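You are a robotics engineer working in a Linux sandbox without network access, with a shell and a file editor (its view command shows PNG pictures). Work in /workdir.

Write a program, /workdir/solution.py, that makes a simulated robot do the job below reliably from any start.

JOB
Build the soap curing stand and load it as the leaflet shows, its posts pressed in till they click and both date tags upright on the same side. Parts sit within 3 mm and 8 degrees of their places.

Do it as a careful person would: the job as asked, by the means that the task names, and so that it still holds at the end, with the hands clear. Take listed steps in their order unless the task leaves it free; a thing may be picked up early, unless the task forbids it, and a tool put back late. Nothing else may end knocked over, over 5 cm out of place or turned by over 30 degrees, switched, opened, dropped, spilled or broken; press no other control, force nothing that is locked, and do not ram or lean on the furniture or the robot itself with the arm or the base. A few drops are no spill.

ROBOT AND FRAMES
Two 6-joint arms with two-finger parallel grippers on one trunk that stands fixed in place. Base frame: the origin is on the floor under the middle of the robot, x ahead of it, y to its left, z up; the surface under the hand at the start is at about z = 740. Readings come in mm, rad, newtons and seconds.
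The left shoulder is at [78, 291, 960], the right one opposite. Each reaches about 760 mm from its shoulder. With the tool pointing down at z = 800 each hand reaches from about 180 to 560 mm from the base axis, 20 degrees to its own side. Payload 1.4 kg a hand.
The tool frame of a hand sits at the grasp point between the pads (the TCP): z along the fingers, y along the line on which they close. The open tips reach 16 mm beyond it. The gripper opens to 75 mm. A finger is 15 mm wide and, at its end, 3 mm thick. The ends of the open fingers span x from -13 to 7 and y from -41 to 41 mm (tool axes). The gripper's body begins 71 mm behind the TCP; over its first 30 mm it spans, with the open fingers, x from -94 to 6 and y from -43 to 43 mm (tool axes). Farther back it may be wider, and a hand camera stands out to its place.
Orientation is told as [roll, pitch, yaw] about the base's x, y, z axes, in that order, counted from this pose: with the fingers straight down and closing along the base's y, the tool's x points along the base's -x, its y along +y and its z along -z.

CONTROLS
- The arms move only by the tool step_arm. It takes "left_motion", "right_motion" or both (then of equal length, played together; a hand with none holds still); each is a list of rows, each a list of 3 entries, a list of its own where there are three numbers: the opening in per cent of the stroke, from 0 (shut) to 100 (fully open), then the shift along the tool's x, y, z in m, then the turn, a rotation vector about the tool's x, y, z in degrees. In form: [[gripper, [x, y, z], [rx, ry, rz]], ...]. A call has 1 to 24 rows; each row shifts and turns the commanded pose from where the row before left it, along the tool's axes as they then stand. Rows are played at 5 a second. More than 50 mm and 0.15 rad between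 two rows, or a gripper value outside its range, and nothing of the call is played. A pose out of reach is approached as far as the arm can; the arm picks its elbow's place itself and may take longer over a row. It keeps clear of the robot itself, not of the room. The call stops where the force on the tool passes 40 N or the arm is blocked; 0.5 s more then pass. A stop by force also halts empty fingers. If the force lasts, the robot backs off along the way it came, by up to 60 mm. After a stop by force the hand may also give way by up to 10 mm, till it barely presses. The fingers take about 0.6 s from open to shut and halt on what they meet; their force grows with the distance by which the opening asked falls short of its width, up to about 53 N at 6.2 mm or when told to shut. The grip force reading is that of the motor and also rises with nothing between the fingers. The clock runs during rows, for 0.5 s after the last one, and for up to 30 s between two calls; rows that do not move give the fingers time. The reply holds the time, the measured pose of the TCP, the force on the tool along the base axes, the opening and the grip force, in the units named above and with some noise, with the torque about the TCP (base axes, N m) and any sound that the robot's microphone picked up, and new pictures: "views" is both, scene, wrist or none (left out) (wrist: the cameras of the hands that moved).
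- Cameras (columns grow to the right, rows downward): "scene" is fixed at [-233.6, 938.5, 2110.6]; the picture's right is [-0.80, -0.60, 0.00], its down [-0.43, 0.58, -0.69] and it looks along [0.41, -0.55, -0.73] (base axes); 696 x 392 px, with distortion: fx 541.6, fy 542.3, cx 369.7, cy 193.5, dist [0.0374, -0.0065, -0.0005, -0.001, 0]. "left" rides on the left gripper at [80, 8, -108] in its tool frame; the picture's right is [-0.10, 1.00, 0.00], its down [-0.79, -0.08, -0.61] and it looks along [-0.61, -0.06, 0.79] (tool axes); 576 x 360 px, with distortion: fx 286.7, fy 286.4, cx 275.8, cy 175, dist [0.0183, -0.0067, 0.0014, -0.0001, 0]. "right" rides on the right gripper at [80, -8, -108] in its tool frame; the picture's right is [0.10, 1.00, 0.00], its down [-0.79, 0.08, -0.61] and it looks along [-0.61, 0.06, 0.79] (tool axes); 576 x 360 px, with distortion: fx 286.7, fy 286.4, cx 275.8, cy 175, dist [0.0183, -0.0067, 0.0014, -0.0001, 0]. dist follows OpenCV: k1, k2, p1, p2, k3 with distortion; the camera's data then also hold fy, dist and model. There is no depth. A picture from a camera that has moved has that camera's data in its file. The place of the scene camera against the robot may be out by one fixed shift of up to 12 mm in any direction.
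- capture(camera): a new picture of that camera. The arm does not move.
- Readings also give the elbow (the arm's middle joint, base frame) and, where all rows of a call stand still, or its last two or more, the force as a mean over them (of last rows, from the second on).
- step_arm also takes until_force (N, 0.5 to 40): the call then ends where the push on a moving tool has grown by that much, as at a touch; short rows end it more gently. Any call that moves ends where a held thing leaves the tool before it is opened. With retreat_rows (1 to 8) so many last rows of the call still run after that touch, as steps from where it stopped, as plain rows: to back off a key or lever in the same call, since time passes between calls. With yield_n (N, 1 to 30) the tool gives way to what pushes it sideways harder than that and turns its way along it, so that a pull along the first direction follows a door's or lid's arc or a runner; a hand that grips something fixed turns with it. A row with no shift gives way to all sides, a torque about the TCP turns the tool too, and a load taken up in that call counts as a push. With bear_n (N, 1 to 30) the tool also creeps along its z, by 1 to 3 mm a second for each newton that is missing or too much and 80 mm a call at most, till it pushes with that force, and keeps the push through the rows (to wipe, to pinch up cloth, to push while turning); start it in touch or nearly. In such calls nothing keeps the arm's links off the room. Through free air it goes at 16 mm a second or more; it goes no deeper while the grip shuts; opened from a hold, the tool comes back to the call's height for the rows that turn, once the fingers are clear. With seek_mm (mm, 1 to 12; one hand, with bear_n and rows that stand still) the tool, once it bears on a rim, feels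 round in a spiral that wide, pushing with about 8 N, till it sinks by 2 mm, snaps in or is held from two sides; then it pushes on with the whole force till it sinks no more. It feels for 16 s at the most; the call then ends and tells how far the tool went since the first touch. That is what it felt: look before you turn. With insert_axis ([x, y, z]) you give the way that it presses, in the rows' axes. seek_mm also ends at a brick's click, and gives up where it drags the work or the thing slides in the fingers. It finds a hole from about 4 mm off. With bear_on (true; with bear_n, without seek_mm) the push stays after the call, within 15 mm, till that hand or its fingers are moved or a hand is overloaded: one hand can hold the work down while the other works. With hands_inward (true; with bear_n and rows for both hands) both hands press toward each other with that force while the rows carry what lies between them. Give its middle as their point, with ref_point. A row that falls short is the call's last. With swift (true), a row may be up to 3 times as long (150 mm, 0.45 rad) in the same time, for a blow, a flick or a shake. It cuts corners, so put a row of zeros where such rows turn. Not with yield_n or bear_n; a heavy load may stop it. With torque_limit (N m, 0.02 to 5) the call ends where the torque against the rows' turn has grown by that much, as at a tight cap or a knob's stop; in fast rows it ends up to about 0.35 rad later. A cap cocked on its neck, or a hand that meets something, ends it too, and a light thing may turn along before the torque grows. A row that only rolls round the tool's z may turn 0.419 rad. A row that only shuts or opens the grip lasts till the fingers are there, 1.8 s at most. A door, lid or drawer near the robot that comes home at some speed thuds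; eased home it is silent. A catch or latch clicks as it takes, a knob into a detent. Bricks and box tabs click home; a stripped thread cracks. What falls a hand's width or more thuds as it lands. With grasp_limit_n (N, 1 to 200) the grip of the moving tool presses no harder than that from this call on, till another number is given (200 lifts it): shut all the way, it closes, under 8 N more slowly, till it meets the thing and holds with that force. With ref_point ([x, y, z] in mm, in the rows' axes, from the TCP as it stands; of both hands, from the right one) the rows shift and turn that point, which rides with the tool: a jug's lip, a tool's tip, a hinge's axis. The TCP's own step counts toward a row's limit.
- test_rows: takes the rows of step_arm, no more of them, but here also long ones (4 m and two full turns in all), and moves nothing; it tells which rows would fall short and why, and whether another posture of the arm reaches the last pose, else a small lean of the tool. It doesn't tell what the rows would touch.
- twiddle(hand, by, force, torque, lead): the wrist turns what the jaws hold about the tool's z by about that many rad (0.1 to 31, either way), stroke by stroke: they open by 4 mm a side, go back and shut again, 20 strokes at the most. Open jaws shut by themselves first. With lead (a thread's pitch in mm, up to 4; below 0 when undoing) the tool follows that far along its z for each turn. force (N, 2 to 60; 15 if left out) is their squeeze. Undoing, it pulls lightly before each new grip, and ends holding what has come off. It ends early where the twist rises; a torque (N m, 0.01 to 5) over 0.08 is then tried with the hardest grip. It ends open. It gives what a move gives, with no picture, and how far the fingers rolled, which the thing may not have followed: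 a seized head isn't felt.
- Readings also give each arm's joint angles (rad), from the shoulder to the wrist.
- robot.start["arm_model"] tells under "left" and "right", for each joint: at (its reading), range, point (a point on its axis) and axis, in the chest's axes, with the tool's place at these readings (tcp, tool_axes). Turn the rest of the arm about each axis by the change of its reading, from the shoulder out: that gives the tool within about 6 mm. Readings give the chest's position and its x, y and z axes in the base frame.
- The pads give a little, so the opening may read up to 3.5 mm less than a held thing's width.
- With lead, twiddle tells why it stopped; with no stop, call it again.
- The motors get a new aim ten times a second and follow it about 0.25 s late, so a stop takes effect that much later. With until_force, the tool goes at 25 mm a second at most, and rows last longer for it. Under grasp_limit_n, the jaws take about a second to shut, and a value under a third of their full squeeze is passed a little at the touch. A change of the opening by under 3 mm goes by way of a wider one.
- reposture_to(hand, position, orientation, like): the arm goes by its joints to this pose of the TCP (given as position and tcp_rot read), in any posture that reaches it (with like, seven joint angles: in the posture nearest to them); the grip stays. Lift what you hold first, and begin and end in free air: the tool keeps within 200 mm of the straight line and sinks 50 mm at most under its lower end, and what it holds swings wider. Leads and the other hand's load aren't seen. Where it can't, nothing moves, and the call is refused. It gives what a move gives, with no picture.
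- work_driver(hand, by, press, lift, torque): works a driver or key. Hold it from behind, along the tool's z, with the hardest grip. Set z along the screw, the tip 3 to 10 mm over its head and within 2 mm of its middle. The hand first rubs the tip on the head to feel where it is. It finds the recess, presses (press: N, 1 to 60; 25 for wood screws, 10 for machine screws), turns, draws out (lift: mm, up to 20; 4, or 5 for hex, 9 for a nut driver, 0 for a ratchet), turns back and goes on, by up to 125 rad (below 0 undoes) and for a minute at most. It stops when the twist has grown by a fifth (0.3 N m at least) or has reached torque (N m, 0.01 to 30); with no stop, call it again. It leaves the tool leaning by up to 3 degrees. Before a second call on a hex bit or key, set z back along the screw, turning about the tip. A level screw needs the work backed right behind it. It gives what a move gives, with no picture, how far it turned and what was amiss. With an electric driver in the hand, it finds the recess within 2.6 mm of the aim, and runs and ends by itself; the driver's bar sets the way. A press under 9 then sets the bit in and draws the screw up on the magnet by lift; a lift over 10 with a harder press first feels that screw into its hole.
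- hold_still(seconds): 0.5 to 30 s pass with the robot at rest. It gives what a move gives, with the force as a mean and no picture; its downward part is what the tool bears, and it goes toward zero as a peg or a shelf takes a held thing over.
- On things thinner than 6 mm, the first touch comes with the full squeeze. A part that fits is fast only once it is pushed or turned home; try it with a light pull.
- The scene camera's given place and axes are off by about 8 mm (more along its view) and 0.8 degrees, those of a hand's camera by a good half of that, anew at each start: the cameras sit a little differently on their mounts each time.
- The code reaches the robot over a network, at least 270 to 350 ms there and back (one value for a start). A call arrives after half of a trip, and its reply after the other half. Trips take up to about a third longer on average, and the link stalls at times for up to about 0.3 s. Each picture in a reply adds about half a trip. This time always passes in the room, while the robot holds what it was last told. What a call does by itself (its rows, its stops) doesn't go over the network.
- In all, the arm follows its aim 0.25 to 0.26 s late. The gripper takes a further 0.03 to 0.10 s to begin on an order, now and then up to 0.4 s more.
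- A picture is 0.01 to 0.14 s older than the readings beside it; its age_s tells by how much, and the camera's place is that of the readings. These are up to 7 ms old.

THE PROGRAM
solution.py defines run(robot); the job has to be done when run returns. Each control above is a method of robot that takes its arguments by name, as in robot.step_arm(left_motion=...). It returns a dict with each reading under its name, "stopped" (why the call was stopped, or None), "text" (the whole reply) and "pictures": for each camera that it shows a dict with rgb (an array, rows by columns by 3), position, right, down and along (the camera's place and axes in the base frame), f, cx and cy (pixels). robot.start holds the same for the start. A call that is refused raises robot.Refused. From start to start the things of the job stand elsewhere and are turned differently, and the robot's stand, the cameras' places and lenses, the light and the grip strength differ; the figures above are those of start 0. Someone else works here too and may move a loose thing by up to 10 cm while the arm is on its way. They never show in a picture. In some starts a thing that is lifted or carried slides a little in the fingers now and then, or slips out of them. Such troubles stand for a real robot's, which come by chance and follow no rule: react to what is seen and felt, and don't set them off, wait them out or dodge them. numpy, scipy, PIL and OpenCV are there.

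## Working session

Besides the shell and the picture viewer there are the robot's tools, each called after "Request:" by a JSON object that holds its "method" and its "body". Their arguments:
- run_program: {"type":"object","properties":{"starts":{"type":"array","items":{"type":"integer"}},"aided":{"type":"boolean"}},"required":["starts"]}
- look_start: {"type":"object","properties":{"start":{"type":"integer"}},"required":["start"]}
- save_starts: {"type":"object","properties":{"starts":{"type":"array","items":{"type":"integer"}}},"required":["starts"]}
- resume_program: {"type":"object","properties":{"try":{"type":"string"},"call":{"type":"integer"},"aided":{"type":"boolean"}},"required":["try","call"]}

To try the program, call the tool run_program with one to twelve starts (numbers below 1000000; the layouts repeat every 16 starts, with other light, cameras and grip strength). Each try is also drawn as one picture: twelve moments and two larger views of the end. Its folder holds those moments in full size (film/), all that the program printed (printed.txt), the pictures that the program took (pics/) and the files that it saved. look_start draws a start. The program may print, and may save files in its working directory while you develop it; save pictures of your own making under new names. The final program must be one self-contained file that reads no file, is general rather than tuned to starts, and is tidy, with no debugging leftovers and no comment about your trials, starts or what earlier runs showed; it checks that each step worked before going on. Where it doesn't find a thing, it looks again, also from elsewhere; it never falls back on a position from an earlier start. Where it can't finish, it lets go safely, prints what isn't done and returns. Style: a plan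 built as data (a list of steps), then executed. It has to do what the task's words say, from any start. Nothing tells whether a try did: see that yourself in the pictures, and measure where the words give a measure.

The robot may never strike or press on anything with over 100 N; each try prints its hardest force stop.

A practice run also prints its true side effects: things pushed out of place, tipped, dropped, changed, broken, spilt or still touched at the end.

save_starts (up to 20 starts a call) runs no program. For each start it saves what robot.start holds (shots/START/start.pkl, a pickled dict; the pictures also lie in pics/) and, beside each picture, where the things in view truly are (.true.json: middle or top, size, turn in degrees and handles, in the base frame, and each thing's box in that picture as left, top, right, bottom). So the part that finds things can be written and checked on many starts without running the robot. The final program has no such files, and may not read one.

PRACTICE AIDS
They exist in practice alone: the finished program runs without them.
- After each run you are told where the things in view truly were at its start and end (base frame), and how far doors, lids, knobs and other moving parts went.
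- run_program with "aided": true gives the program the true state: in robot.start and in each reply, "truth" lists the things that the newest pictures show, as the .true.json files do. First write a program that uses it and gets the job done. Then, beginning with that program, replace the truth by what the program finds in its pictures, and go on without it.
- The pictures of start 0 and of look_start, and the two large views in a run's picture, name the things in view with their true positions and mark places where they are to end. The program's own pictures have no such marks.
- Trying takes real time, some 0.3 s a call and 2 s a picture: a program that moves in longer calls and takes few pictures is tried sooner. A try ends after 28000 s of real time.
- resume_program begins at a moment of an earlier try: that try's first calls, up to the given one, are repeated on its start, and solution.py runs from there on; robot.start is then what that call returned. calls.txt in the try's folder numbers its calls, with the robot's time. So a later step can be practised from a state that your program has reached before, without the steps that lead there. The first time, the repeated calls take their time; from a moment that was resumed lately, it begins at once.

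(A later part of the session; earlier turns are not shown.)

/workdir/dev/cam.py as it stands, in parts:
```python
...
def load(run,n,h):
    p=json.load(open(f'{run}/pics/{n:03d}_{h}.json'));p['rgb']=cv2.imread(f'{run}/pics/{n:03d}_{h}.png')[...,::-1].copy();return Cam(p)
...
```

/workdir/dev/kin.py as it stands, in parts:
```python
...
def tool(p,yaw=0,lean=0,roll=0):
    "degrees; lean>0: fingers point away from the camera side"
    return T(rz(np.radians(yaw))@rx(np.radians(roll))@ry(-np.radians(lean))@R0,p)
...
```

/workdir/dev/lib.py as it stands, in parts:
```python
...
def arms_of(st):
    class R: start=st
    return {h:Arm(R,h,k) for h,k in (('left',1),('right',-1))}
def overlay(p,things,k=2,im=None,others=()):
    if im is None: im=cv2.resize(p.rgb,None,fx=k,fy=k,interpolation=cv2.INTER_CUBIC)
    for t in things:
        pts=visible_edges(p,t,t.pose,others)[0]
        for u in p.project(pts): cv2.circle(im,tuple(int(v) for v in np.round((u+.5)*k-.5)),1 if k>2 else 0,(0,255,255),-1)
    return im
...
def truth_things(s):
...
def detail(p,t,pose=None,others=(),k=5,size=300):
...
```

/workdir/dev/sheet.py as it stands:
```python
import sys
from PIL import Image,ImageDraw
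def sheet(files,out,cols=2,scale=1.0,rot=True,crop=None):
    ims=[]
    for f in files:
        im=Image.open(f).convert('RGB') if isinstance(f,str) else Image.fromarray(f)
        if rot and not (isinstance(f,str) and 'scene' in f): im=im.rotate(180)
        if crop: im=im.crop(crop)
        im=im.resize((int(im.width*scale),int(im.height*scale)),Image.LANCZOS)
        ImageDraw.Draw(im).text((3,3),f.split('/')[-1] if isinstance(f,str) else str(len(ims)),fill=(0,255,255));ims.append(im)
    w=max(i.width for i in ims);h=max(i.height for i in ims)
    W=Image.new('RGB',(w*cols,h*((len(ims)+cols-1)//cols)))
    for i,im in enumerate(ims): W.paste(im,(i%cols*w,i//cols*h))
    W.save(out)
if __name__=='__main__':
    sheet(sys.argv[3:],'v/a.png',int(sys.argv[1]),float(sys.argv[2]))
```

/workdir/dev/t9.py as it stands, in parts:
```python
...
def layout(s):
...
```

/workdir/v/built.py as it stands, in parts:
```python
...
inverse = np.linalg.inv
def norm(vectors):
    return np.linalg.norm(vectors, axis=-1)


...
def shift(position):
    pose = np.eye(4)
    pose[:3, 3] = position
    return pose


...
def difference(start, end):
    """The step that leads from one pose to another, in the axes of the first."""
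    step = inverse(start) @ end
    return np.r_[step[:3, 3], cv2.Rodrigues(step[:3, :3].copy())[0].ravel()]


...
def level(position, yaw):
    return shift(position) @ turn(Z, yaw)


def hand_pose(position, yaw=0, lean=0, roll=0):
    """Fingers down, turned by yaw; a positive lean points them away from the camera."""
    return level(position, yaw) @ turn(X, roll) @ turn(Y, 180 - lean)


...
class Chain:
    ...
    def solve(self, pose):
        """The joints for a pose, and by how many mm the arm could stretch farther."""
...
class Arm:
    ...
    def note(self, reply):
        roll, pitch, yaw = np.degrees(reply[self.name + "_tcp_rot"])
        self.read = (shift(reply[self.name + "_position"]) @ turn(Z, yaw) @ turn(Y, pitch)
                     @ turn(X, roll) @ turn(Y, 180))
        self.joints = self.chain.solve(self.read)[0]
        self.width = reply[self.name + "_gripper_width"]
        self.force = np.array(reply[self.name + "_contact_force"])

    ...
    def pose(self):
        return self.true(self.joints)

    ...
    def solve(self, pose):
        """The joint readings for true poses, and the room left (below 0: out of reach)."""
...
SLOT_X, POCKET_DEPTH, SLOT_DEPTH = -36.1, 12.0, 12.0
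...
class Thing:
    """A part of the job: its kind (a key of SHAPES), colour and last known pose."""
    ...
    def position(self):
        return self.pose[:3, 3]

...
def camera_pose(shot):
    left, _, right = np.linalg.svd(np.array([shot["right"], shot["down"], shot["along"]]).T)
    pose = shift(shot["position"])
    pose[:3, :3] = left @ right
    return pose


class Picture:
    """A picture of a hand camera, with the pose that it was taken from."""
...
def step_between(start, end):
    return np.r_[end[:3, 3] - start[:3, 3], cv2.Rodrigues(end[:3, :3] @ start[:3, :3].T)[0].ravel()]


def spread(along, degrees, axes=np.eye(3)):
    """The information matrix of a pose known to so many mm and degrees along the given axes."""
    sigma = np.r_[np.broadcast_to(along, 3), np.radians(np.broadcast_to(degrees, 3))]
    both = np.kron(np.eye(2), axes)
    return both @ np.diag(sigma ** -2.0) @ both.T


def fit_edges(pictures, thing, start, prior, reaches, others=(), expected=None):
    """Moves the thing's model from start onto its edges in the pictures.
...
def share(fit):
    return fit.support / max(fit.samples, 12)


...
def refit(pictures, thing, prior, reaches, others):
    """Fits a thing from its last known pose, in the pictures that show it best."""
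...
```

```bash
cd /workdir; cat > dev/t11.py <<'E'
from lib import *
ims=[]
for s in (7,11):
    st=pickle.load(open('shots/%d/start.pkl'%s,'rb'));p=st['pictures']['scene'];M=camera_pose(p)
    k=3;im=cv2.resize(np.asarray(p['rgb'],np.uint8),None,fx=k,fy=k,interpolation=cv2.INTER_CUBIC);im=(255*(im/255.)**.55).astype(np.uint8)
    def pr(P):
        l=(P-M[:3,3])@M[:3,:3];u=cv2.projectPoints(l,np.zeros(3),np.zeros(3),np.array([[p['f'],0,p['cx']],[0,p['fy'],p['cy']],[0,0,1.]]),np.array(p['dist'],float))[0][:,0];return ((u+.5)*k).astype(np.int32)
    for x in (-155,0,100,155): cv2.polylines(im,[pr(np.linspace((x,-600,905),(x,600,905),30))],False,(255,255,0),1)
    for y in range(-600,601,150): cv2.polylines(im,[pr(np.linspace((-155,y,905),(155,y,905),30))],False,(0,255,255),1)
    ims.append(im[150:,1050:1950])
cv2.imwrite('v/a.png',np.hstack(ims)[...,::-1])
E
timeout 100 python dev/t11.py
```

```text
(no output)
```

View /workdir/v/a.png

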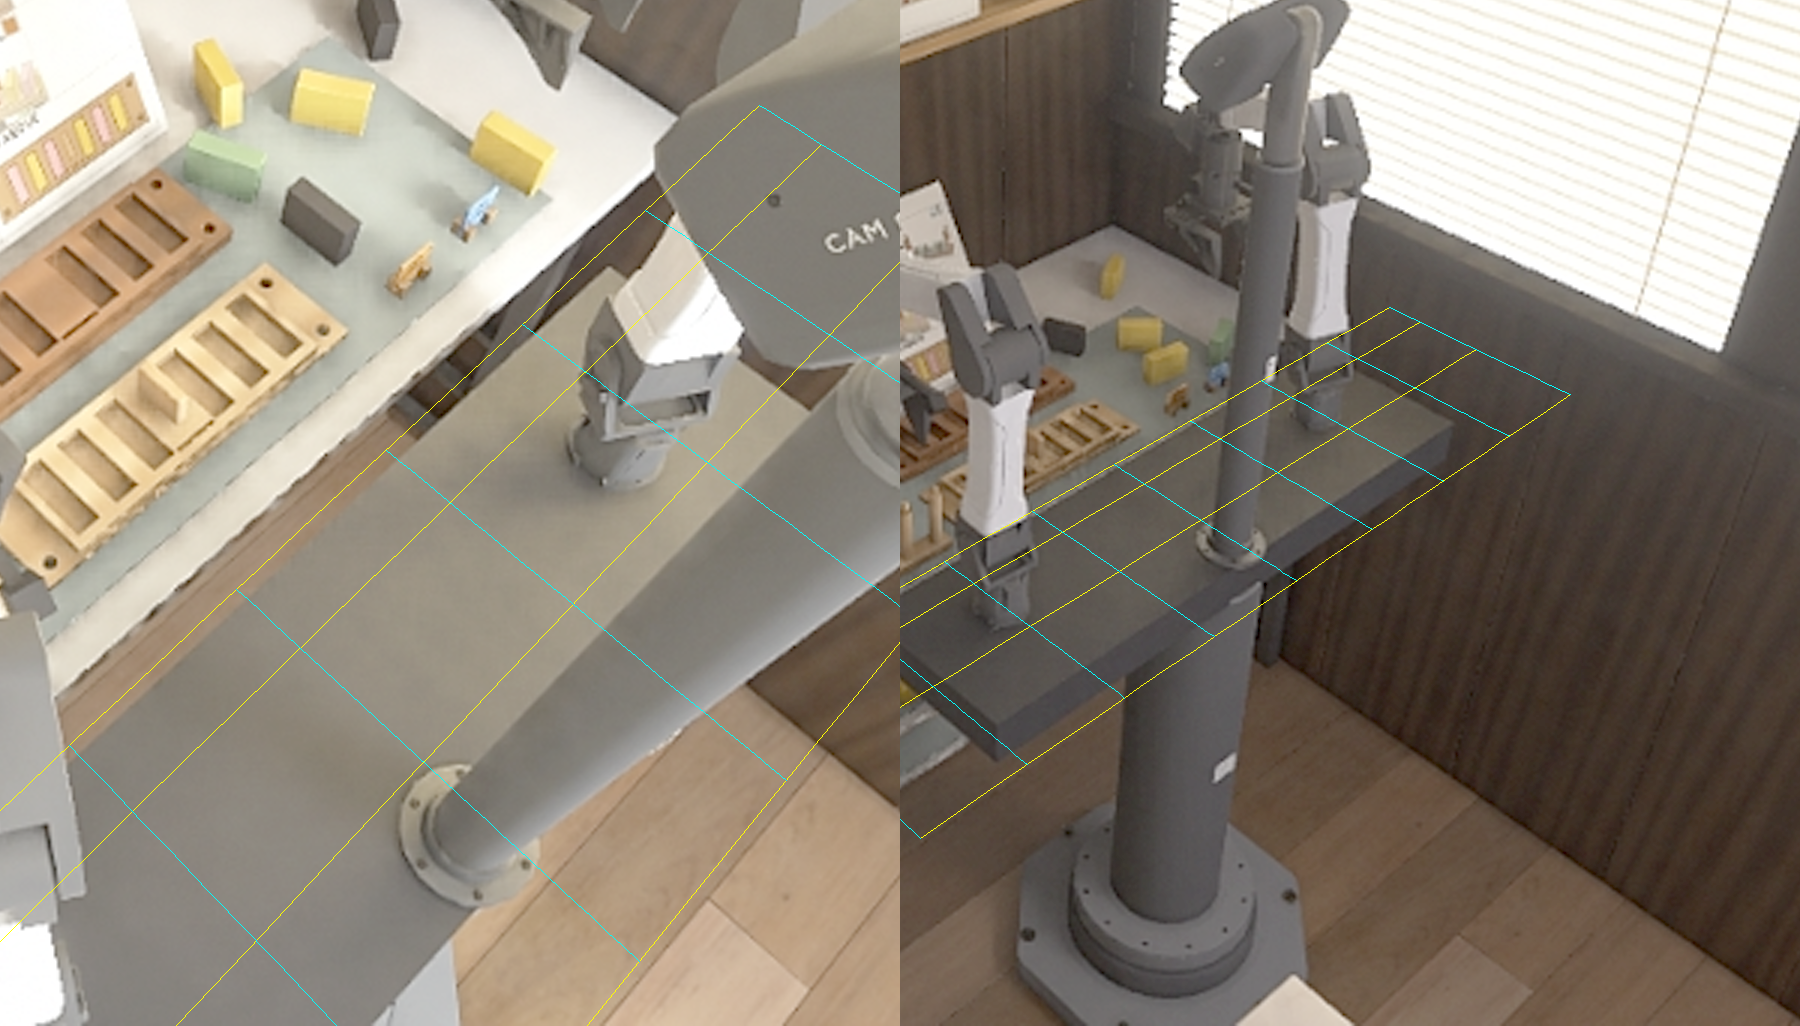

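```bash
cd /workdir; cat > dev/t11.py <<'E'
from lib import *
from scipy.optimize import least_squares
C={}
for s in (7,11):
    st=pickle.load(open('shots/%d/start.pkl'%s,'rb'));C[s]=st['pictures']['scene']
def pr(s,P):
    p=C[s];M=camera_pose(p);l=(np.array([P],float)-M[:3,3])@M[:3,:3];u=cv2.projectPoints(l,np.zeros(3),np.zeros(3),np.array([[p['f'],0,p['cx']],[0,p['fy'],p['cy']],[0,0,1.]]),np.array(p['dist'],float))[0][0,0];return (u+.5)*3-(1050-(900 if s==11 else 0),150)
def f(v):
    xf,xb,y,zt,zb=v
    return np.r_[pr(7,(xf,-y,zt))-(608,266),pr(11,(xb,-y,zt))-(1452,423),pr(11,(xb,-y,zb))-(1445,457),pr(11,(xb,y,zt))-(996,727),pr(11,(xb,y,zb))-(997,762)]
r=least_squares(f,[150,-100,430,900,850]);print(r.x,r.fun)
E
timeout 100 python dev/t11.py
```

```text
[150.98 -78.42 421.73 877.02 833.47] [ 6.66 -9.44 -6.33 13.1  -4.79  4.01  2.3   3.44  0.78 -4.69]
```

```bash
cd /workdir; cat > dev/t12.py <<'E'
from t9 import *
A,tab,T,TT=layout(15);t=min(TT,key=lambda x:norm(x.position[:2]-(702,-618)));a=A[0]
print([(x.name,x.position.astype(int).tolist()) for x in TT if norm(x.position-t.position)<300],tab.origin)
for yaw in (7,0,-5,-10,-26,-40,-53,-63,-83):
    print(yaw,[int(a.solve(hand_pose(t.position+(0,0,dz)-back*np.array([np.cos(np.radians(yaw)),np.sin(np.radians(yaw)),0]),yaw,l))[1]) for l in (30,45,52,60,67) for dz,back in ((12,5 if yaw>-20 else 25),)],
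      [int(a.solve(hand_pose(t.position+(0,0,dz)-back*np.array([np.cos(np.radians(yaw)),np.sin(np.radians(yaw)),0]),yaw+180,-l))[1]) for l in (30,45,52,60) for dz,back in ((12,5 if yaw>-20 else 25),)])
E
timeout 100 python dev/t12.py
```

```text
[('charcoal soap', [702, -618, 765]), ('charcoal soap', [438, -507, 771]), ('honey soap', [517, -501, 771]), ('honey soap', [481, -593, 771])] [ 536. -222.  740.]
7 [-113, -64, -43, -23, -8] [-74, -84, -92, -103]
0 [-108, -55, -33, -12, 2] [-94, -103, -110, -119]
-5 [-104, -50, -27, -5, 9] [-109, -116, -122, -129]
-10 [-102, -46, -23, 0, 14] [-123, -129, -133, -139]
-26 [-79, -20, 2, 26, 42] [-167, -167, -167, -167]
-40 [-82, -25, -2, 20, 35] [-129, -134, -138, -143]
-53 [-91, -38, -17, 3, 18] [-91, -100, -107, -116]
-63 [-101, -55, -35, -15, -1] [-61, -71, -79, -92]
-83 [-130, -101, -88, -74, -62] [-99, -81, -75, -68]
```

```bash
cd /workdir; grep -n "LOOK\|PICK" runs/006_start7/log.txt | awk -F: '{printf "%s; ", $2}'; echo; sed -n 1,75p runs/006_start7/log.txt | cut -c1-170
```

```text
PICK charcoal; LOOK pre 7; LOOK open 12; LOOK shut 15; LOOK held 18; LOOK hover 25; LOOK left 34; PICK clay; LOOK pre 41; LOOK open 46; LOOK shut 49; LOOK held 52; LOOK hover 59; LOOK touch 61; LOOK sought 63; LOOK left 66; LOOK back 70; PICK blue; LOOK pre 78; LOOK open 83; LOOK shut 86; LOOK held 89; LOOK hover 96; LOOK touch 98; LOOK sought 100; LOOK left 103; PICK post; LOOK pre 111; LOOK open 116; LOOK shut 119; LOOK held 122; LOOK hover 130; LOOK touch 132; LOOK pressed 134; LOOK left 137; PICK post; LOOK pre 144; LOOK open 149; LOOK shut 152; LOOK held 155; LOOK hover 159; LOOK touch 161; LOOK pressed 166; LOOK left 169; PICK post; LOOK pre 177; LOOK open 182; LOOK shut 185; LOOK held 188; LOOK hover 195; LOOK touch 197; LOOK pressed 199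; LOOK left 202; PICK post; LOOK pre 209; LOOK open 214; LOOK shut 217; LOOK held 220; LOOK hover 227; LOOK touch 229; LOOK pressed 234; LOOK left 237; PICK deck; LOOK pre 244; LOOK open 248; LOOK shut 251; LOOK held 254; LOOK hover 261; LOOK touch 263; LOOK left 267; LOOK end 269; 
   #1 t3/4 l n13  [285.1, 415.8, 1000.5] F [-2.9, -1.4, -1.3] w 0.4 41.3  left joints allow a turn about the tool's z of: [1.745, -2.618]
PICK charcoal
   #2 t6/7 r n8  [387.4, -354.6, 941.9] F [1.2, 0.1, 1.3] w 50.1 0.1  right joints allow a turn about the tool's z of: [2.269, -1.92]
   #3 t11/14 r n21  [386.8, -353.1, 838.9] F [-1.6, 1.7, 1.7] w 50.1 0.0  right joints allow a turn about the tool's z of: [2.269, -1.92]
  settle [ 0.34  0.75 -0.03] [-0.14  0.2  -0.05]
   #4 t12/15 r n1  [386.1, -353.8, 838.7] F [0.1, -0.1, 0.7] w 50.1 0.0  right joints allow a turn about the tool's z of: [2.269, -1.92]
  settle [-0.37  0.03 -0.24] [-0.17  0.32  0.07]
   #5 t13/17 r n1  [386.1, -353.9, 837.8] F [-0.1, 0.3, 0.1] w 50.1 0.0  right joints allow a turn about the tool's z of: [2.269, -1.92]
  settle [-0.36 -0.07 -1.1 ] [-0.04 -0.08  0.06]
   #6 t14/18 r n1  [386.7, -354.1, 838.4] F [-0.5, -0.5, -1.4] w 50.1 0.0  right joints allow a turn about the tool's z of: [2.269, -1.92]
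  settle [ 0.21 -0.26 -0.5 ] [-0.04 -0.19  0.06]
LOOK pre 7
   #8 t17/23 r n11  [385.4, -353.0, 785.3] F [-1.6, 0.1, 1.1] w 50.1 0.1  right joints allow a turn about the tool's z of: [2.269, -1.92]
  settle [0.2  0.61 1.47] [-0.01 -0.41 -0.17]
   #9 t18/25 r n1  [386.2, -353.7, 783.6] F [-2.7, 0.2, 1.3] w 50.1 0.1  right joints allow a turn about the tool's z of: [2.269, -1.92]
  settle [ 1.02 -0.1  -0.25] [ 0.11 -0.03  0.17]
   #10 t19/27 r n1  [385.6, -353.8, 783.9] F [-0.7, -0.3, 0.5] w 50.1 0.1  right joints allow a turn about the tool's z of: [2.269, -1.92]
  settle [ 0.41 -0.22  0.  ] [-0.11  0.19  0.23]
   #11 t20/28 r n1  [384.9, -353.3, 783.5] F [1.9, -0.6, -0.3] w 50.1 0.0  right joints allow a turn about the tool's z of: [2.269, -1.92]
  settle [-0.25  0.29 -0.38] [-0.04  0.31  0.06]
LOOK open 12
   #13 t24/35 r n1 {'grasp_limit_n': 15} [384.6, -353.2, 783.7] F [2.7, -0.5, -0.2] w 22.0 9.4  right joints allow a turn about the tool's z of: [2.269, -1.92]
   #14 t25/38 r n2  [384.5, -353.2, 783.7] F [2.5, -0.3, 0.2] w 22.0 10.1  right joints allow a turn about the tool's z of: [2.269, -1.92]
LOOK shut 15
  moved [ 0.66  0.39 -0.04]
   #16 t27/46 r n7  [384.7, -352.5, 812.0] F [0.3, -0.7, -2.1] w 22.0 9.7  right joints allow a turn about the tool's z of: [2.269, -1.92]
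   #17 t30/49 r n7  [387.4, -355.2, 940.4] F [0.3, 0.0, -2.6] w 22.0 9.5  right joints allow a turn about the tool's z of: [2.269, -1.92]
LOOK held 18
   #19 t33/58 r n9  [486.0, -198.7, 945.4] F [-4.8, -1.8, -2.4] w 22.0 9.9  right joints allow a turn about the tool's z of: [1.745, -2.269]
   #20 t35/61 r n6  [485.4, -200.9, 834.4] F [0.1, 0.0, 0.6] w 22.0 9.8  right joints allow a turn about the tool's z of: [1.745, -2.443]
   #21 t36/63 r n3  [485.4, -201.3, 823.0] F [1.3, 1.5, -0.6] w 22.0 9.8  right joints allow a turn about the tool's z of: [1.745, -2.443]
  settle [-0.43 -1.24 -0.38] [0.14 0.13 0.06]
   #22 t37/65 r n1  [485.0, -200.5, 822.2] F [-3.2, -1.0, 0.0] w 22.0 9.6  right joints allow a turn about the tool's z of: [1.745, -2.443]
  settle [-0.81 -0.43 -1.19] [0.19 0.3  0.06]
   #23 t38/67 r n1  [486.3, -199.8, 821.4] F [2.7, 0.3, -1.0] w 22.0 9.6  right joints allow a turn about the tool's z of: [1.745, -2.443]
  settle [ 0.47  0.28 -1.98] [-0.04 -0.27 -0.06]
   #24 t39/68 r n1  [486.9, -199.7, 824.6] F [-1.4, -1.1, -1.4] w 22.0 9.6  right joints allow a turn about the tool's z of: [1.745, -2.443]
  settle [1.03 0.38 1.24] [ 0.08 -0.38 -0.06]
LOOK hover 25
   #26 t41/73 r n3  [485.5, -200.5, 819.9] F [-0.8, 0.1, 0.0] w 22.0 9.6  right joints allow a turn about the tool's z of: [1.745, -2.443]
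  at [-0.31 -0.43 16.49] [-0.08 -0.    0.28]
   #27 t42/77 r n3  [485.1, -199.8, 810.9] F [1.3, 0.0, -0.7] w 22.0 9.6  right joints allow a turn about the tool's z of: [1.745, -2.443]
  at [-0.59  0.31  7.51] [-0.01  0.16  0.17]
   #28 t44/80 r n2  [485.6, -200.0, 805.2] F [3.9, 0.6, -1.4] w 22.0 9.8  right joints allow a turn about the tool's z of: [1.745, -2.269]
  at [-0.03  0.12  1.83] [0.08 0.11 0.06]
   #29 t45/82 r n1  [485.1, -200.2, 803.2] F [2.0, 0.7, -1.0] w 22.0 9.6  right joints allow a turn about the tool's z of: [1.745, -2.269]
  at [-0.49 -0.07 -0.15] [ 0.06 -0.01 -0.05]
   #30 t46/84 r n1  [485.4, -200.2, 801.4] F [-0.8, -0.5, 1.0] w 22.0 9.5  right joints allow a turn about the tool's z of: [1.745, -2.269]
  at [-0.18 -0.07 -1.97] [-0.03  0.04  0.06]
   #31 t47/88 r n2  [485.5, -200.8, 800.4] F [-3.2, 0.1, 7.1] w 22.0 9.4  right joints allow a turn about the tool's z of: [1.745, -2.269]
  at [-0.07 -0.68 -2.98] [-0.04  0.16  0.06]
   #32 t48/89 r n1  [487.2, -200.1, 797.5] F [-3.1, -0.7, 1.2] w 31.9 0.1  right joints allow a turn about the tool's z of: [1.745, -2.269]
   #33 t50/92 r n5  [488.0, -199.6, 834.3] F [0.8, 0.1, -2.2] w 31.9 0.0  right joints allow a turn about the tool's z of: [1.745, -2.269]
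LOOK left 34
   #35 t52/96 r n6  [488.9, -200.0, 942.3] F [0.3, -0.8, -2.0] w 31.9 0.0  right joints allow a turn about the tool's z of: [1.745, -2.269]
PICK clay
   #36 t55/100 r n10  [488.8, -338.1, 942.6] F [5.6, -1.0, 0.6] w 49.9 0.0  right joints allow a turn about the tool's z of: [2.618, -1.571]
   #37 t60/106 r n21  [488.8, -338.0, 843.1] F [0.3, 0.7, 0.9] w 49.9 0.1  right joints allow a turn about the tool's z of: [2.618, -1.571]
  settle [0.52 0.09 3.23] [ 0.07 -0.18  0.01]
   #38 t61/107 r n1  [488.6, -338.4, 839.7] F [-1.1, 0.4, 0.3] w 49.9 0.0  right joints allow a turn about the tool's z of: [2.618, -1.571]
  settle [ 0.36 -0.32 -0.16] [ 0.07 -0.07  0.01]
   #39 t62/109 r n1  [488.5, -338.5, 839.6] F [-0.5, -0.1, 1.2] w 49.9 0.2  right joints allow a turn about the tool's z of: [2.618, -1.571]
  settle [ 0.26 -0.42 -0.26] [ 0.07 -0.07  0.01]
   #40 t63/110 r n1  [488.7, -337.2, 838.9] F [2.0, -0.3, 0.8] w 49.9 0.1  right joints allow a turn about the tool's z of: [2.618, -1.571]
  settle [ 0.5   0.89 -1.02] [-0.35  0.14 -0.21]
LOOK pre 41
   #42 t67/114 r n11  [487.3, -337.5, 785.4] F [0.1, -0.7, 1.8] w 49.9 0.0  right joints allow a turn about the tool's z of: [2.618, -1.571]
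  settle [-0.22  0.51  0.63] [ 0.01 -0.13 -0.33]
   #43 t68/116 r n1  [487.3, -338.6, 784.7] F [0.1, -0.5, 0.3] w 49.9 0.0  right joints allow a turn about the tool's z of: [2.618, -1.571]
  settle [-0.23 -0.61 -0.07] [ 0.06 -0.24 -0.17]
   #44 t69/117 r n1  [488.7, -337.5, 784.6] F [-2.9, 0.6, -0.1] w 49.9 0.0  right joints allow a turn about the tool's z of: [2.618, -1.571]
  settle [ 1.15  0.51 -0.23] [-0.1   0.19  0.17]
   #45 t70/118 r n1  [485.7, -338.3, 782.6] F [1.8, 0.2, -0.8] w 49.9 0.2  right joints allow a turn about the tool's z of: [2.618, -1.571]
  settle [-1.78 -0.33 -2.22] [-0.28  0.46  0.17]
LOOK open 46
```

```bash
cd /workdir; cat > dev/t13.py <<'E'
from lib import *
cv2.setNumThreads(1)
st,L=pickle.load(open('runs/006_start7/log.pkl','rb'))
E=pickle.load(open('v/err.pkl','rb'));A=arms_of(st)
for h in A: A[h].error=E[7,h]
P={}
for n,(name,k,r) in enumerate(L,1):
    if name=='capture':
        s=r['pictures'][k['camera']]
        if np.ndim(s['rgb'])<3: s={**s,'rgb':cv2.imdecode(s['rgb'],1)}
        P[n]=Picture(s,A[k['camera']])
    else:
        for a in A.values(): a.note(r)
bx,by=486,-122
base=Thing('base','brown',level((bx,by,746),0));deck=Thing('deck','wood',level((bx-140,by,746),0))
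TT,b=truth_things(7)
def near(p): return min(TT,key=lambda t:norm(t.position[:2]-p))
jobs=[(near((386,-357)),7,15,(18,25),base.pose@shift((0,-78.6,43)),34),(near((488,-340)),41,49,(52,59,61),base.pose@shift((0,-36.05,43)),66),
 (near((298,-472)),78,86,(89,96,98),base.pose@shift((SLOT_X,0,38)),103),
 (near((298,263)),111,119,(122,130,132),base.pose@shift((34,162.1,59)),137),(near((298,211)),144,152,(155,159,161),base.pose@shift((-34,162.1,59)),169),
 (near((298,107)),177,185,(188,195,197),base.pose@shift((34,-162.1,59)),202),(near((298,159)),209,217,(220,227,229),base.pose@shift((-34,-162.1,59)),237),
 (deck,244,251,(254,261,263),base.pose@shift(100*Z),267)]
ALL=TT+[base,deck];ims=[]
for t,pre,shut,held,goal,left in jobs:
    O=[x for x in ALL if x is not t]
    f=refit([P[pre]],t,spread((6,6,2.5),(1,1,4)),(10,7,5,3,2,2),O);print(t.name,'pre',step_between(t.pose,f.pose)*[1,1,1,57,57,57],round(share(f),2),f.samples);t.pose=f.pose
    row=[detail(P[pre],t,others=O,k=2.5 if t is not deck else 1)]
    hold=inverse(P[shut].tool)@t.pose;print('   hold',hold[:3,3])
    for n in held:
        p=P[n];t.pose=p.tool@hold
        f=fit_edges([p],t,t.pose,spread((2.5,1,2.5),(1.5,4,1.5),p.tool[:3,:3]),(7,5,3,2,2));d=difference(p.tool@shift(hold[:3,3]),f.pose@inverse(hold)@shift(hold[:3,3]));t.pose=f.pose
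        s='   held %d'%n,d*[1,1,1,57,57,57],round(share(f),2),f.samples
        if n!=held[0]:
            g=fit_edges([p],base,base.pose,spread((3,3,2.5),.6),(7,5,3,2,2),[x for x in ALL if x is not base])
            gl=g.pose@inverse(base.pose)@goal
            s+=('| tray',step_between(goal,gl)*[1,1,1,57,57,57],round(share(g),2),'rel',t.position-gl[:3,3])
        print(*s)
        if n in held[1:2]:
            row.append(detail(p,t,k=2.5 if t is not deck else 1));im=overlay(p,[Thing('base','',g.pose)],k=1,others=[x for x in ALL if x is not base]);row.append(im[20:320,130:430])
    t.pose=goal;f=refit([P[left]],t,spread(3,3),(7,5,3,2,2),O);print('   left',step_between(goal,f.pose)*[1,1,1,57,57,57],round(share(f),2));row.append(detail(P[left],t,f.pose,O,k=2.5 if t is not deck else 1))
    ims.append(np.hstack(row))
cv2.imwrite('v/a.png',np.vstack([ims[k] for k in (1,2,3,6,7)])[...,::-1])
E
timeout 200 python dev/t13.py
```

```text
charcoal soap pre [ 0.56 -2.44 -0.05 -0.43 -0.01  0.02] 0.96 65
   hold [ 1.99 -3.01 11.85]
   held 18 [-0.09  2.63 -1.07  1.05  0.94  0.67] 0.58 74
   held 25 [ 1.1   2.55 -1.68  1.15  0.22 -0.  ] 0.57 74 | tray [-0.7  -0.35 -0.87 -0.27 -0.02 -0.03] 0.91 rel [ 1.23  0.66 24.12]
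   left [ 0.17 -0.33  0.35  0.04  0.67  0.18] 0.63
clay soap pre [ 0.11 -1.01 -0.93 -0.1  -0.11 -0.24] 0.6 65
   hold [ 2.5  -1.22 11.98]
   held 52 [ 0.21  1.26 -0.33  0.65  0.21  0.33] 0.56 74
   held 59 [ 0.33  1.33 -0.1   0.36 -1.04  0.2 ] 0.77 74 | tray [-0.58 -0.09 -0.46 -0.16 -0.05  0.  ] 0.9 rel [ 2.04  2.65 20.79]
   held 61 [ 0.15  1.29 -0.04  0.56 -0.89  0.18] 0.68 74 | tray [-0.91  0.45 -1.23 -0.14 -0.1  -0.03] 0.82 rel [1.63 1.15 1.64]
   left [ 0.74  1.85 -0.86 -0.29 -0.98  0.38] 0.85
blue tag pre [-1.93 -5.25  1.82 -0.15  0.28  0.62] 0.62 62
   hold [ 9.51 -4.75 15.19]
   held 89 [-0.92 -0.05 -0.65  0.24  0.49 -0.3 ] 0.51 53
   held 96 [-0.84 -0.02 -0.7   0.16  0.68 -0.23] 0.49 53 | tray [ 0.07 -0.49 -0.13 -0.04 -0.04 -0.23] 0.81 rel [-1.47 -4.67 22.19]
   held 98 [-0.82  0.02 -0.63  0.19  0.32 -0.24] 0.22 53 | tray [ 0.24  0.23 -0.64 -0.08  0.09 -0.12] 0.81 rel [-0.92 -4.17  5.26]
   left [-1.44  2.08  0.99 -0.18 -0.04  0.37] 0.95
post pre [-0.85  3.64  1.    0.48  0.1   0.06] 0.84 64
   hold [16.59  3.35 30.  ]
   held 122 [ 0.26 -2.99 -0.33 -0.27 -1.    0.21] 0.72 86
   held 130 [ 0.74 -3.45 -0.62  0.42  2.03 -0.12] 0.66 86 | tray [ 0.16 -0.69 -1.18  0.15  0.02 -0.02] 0.88 rel [-3.72  1.76 20.14]
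   held 132 [ 0.9  -3.45 -0.49  0.4   1.68 -0.11] 0.69 86 | tray [ 0.54  0.08 -1.58  0.11  0.07 -0.01] 0.89 rel [-3.82  1.77 13.5 ]
   left [ 0.46  0.95 -0.26 -0.48  0.02  0.01] 0.18
post pre [-0.42  1.63  0.95  0.39  0.11 -0.04] 0.75 77
   hold [ 9.75  1.65 31.21]
   held 155 [-1.16 -1.58 -0.45  0.05 -0.12  0.02] 0.73 85
   held 159 [-0.87 -1.52 -0.81  0.1  -0.1   0.01] 0.65 85 | tray [-0.03 -0.12 -0.81  0.07 -0.07 -0.12] 0.85 rel [-0.21  0.2  23.42]
   held 161 [-0.76 -1.58 -0.42  0.1  -0.54  0.02] 0.58 85 | tray [-0.31 -0.52 -1.47  0.08 -0.1  -0.15] 0.86 rel [-0.77  0.21  2.15]
   left [-0.76 -0.5   1.46  0.06  0.02  0.02] 0.75
post pre [1.77 2.22 1.95 0.44 0.4  0.03] 0.84 62
   hold [15.44  0.36 30.21]
   held 188 [ 1.8   0.36 -0.42  0.05  0.55 -0.04] 0.68 90
   held 195 [ 1.26  0.24 -1.26  0.31  1.7  -0.19] 0.68 90 | tray [-1.75 -1.19 -2.02  0.07 -0.    0.  ] 0.85 rel [ 1.77  2.99 23.1 ]
   held 197 [ 0.13  0.26 -1.21  0.24 -1.55 -0.13] 0.6 86 | tray [-1.73 -0.95 -2.27  0.12 -0.   -0.07] 0.86 rel [2.73 0.42 1.36]
   left [-0.3  -0.08  0.14 -0.57  0.61  0.01] 0.68
post pre [1.66 2.35 2.52 0.52 0.48 0.08] 0.83 63
   hold [15.03  0.53 29.3 ]
   held 220 [ 0.64  0.03 -1.29  0.06  1.48 -0.04] 0.7 90
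   held 227 [ 0.86  0.03 -1.43  0.19  1.44 -0.12] 0.65 90 | tray [ 0.01 -0.41 -1.13 -0.42  0.11  0.14] 0.84 rel [ 0.27  2.05 22.8 ]
   held 229 [-0.27  0.09 -1.3   0.04 -1.97 -0.02] 0.52 86 | tray [ 0.4  -1.69 -1.77 -0.24  0.18  0.03] 0.73 rel [1.22 0.65 4.76]
   left [ 0.11 -1.11  0.82 -0.42  0.32 -0.03] 0.72
deck pre [ 0.11  0.8   0.68  0.05 -0.08 -0.01] 0.92 249
   hold [16.54 -0.91 45.49]
   held 254 [-0.32  0.96  0.3  -0.05 -0.05  0.1 ] 0.77 269
   held 261 [-0.22  0.96  0.27 -0.1  -0.02  0.03] 0.84 269 | tray [-0.01 -1.22 -0.65 -0.08 -0.    0.  ] 0.31 rel [ 1.21  1.93 26.05]
   held 263 [-0.22  0.96  0.23 -0.09 -0.01 -0.02] 0.85 269 | tray [-0.03 -1.64 -0.8  -0.06 -0.02  0.03] 0.13 rel [-0.66  1.05 -0.35]
   left [-1.39  2.04 -0.4  -0.    0.04  0.34] 0.84
```

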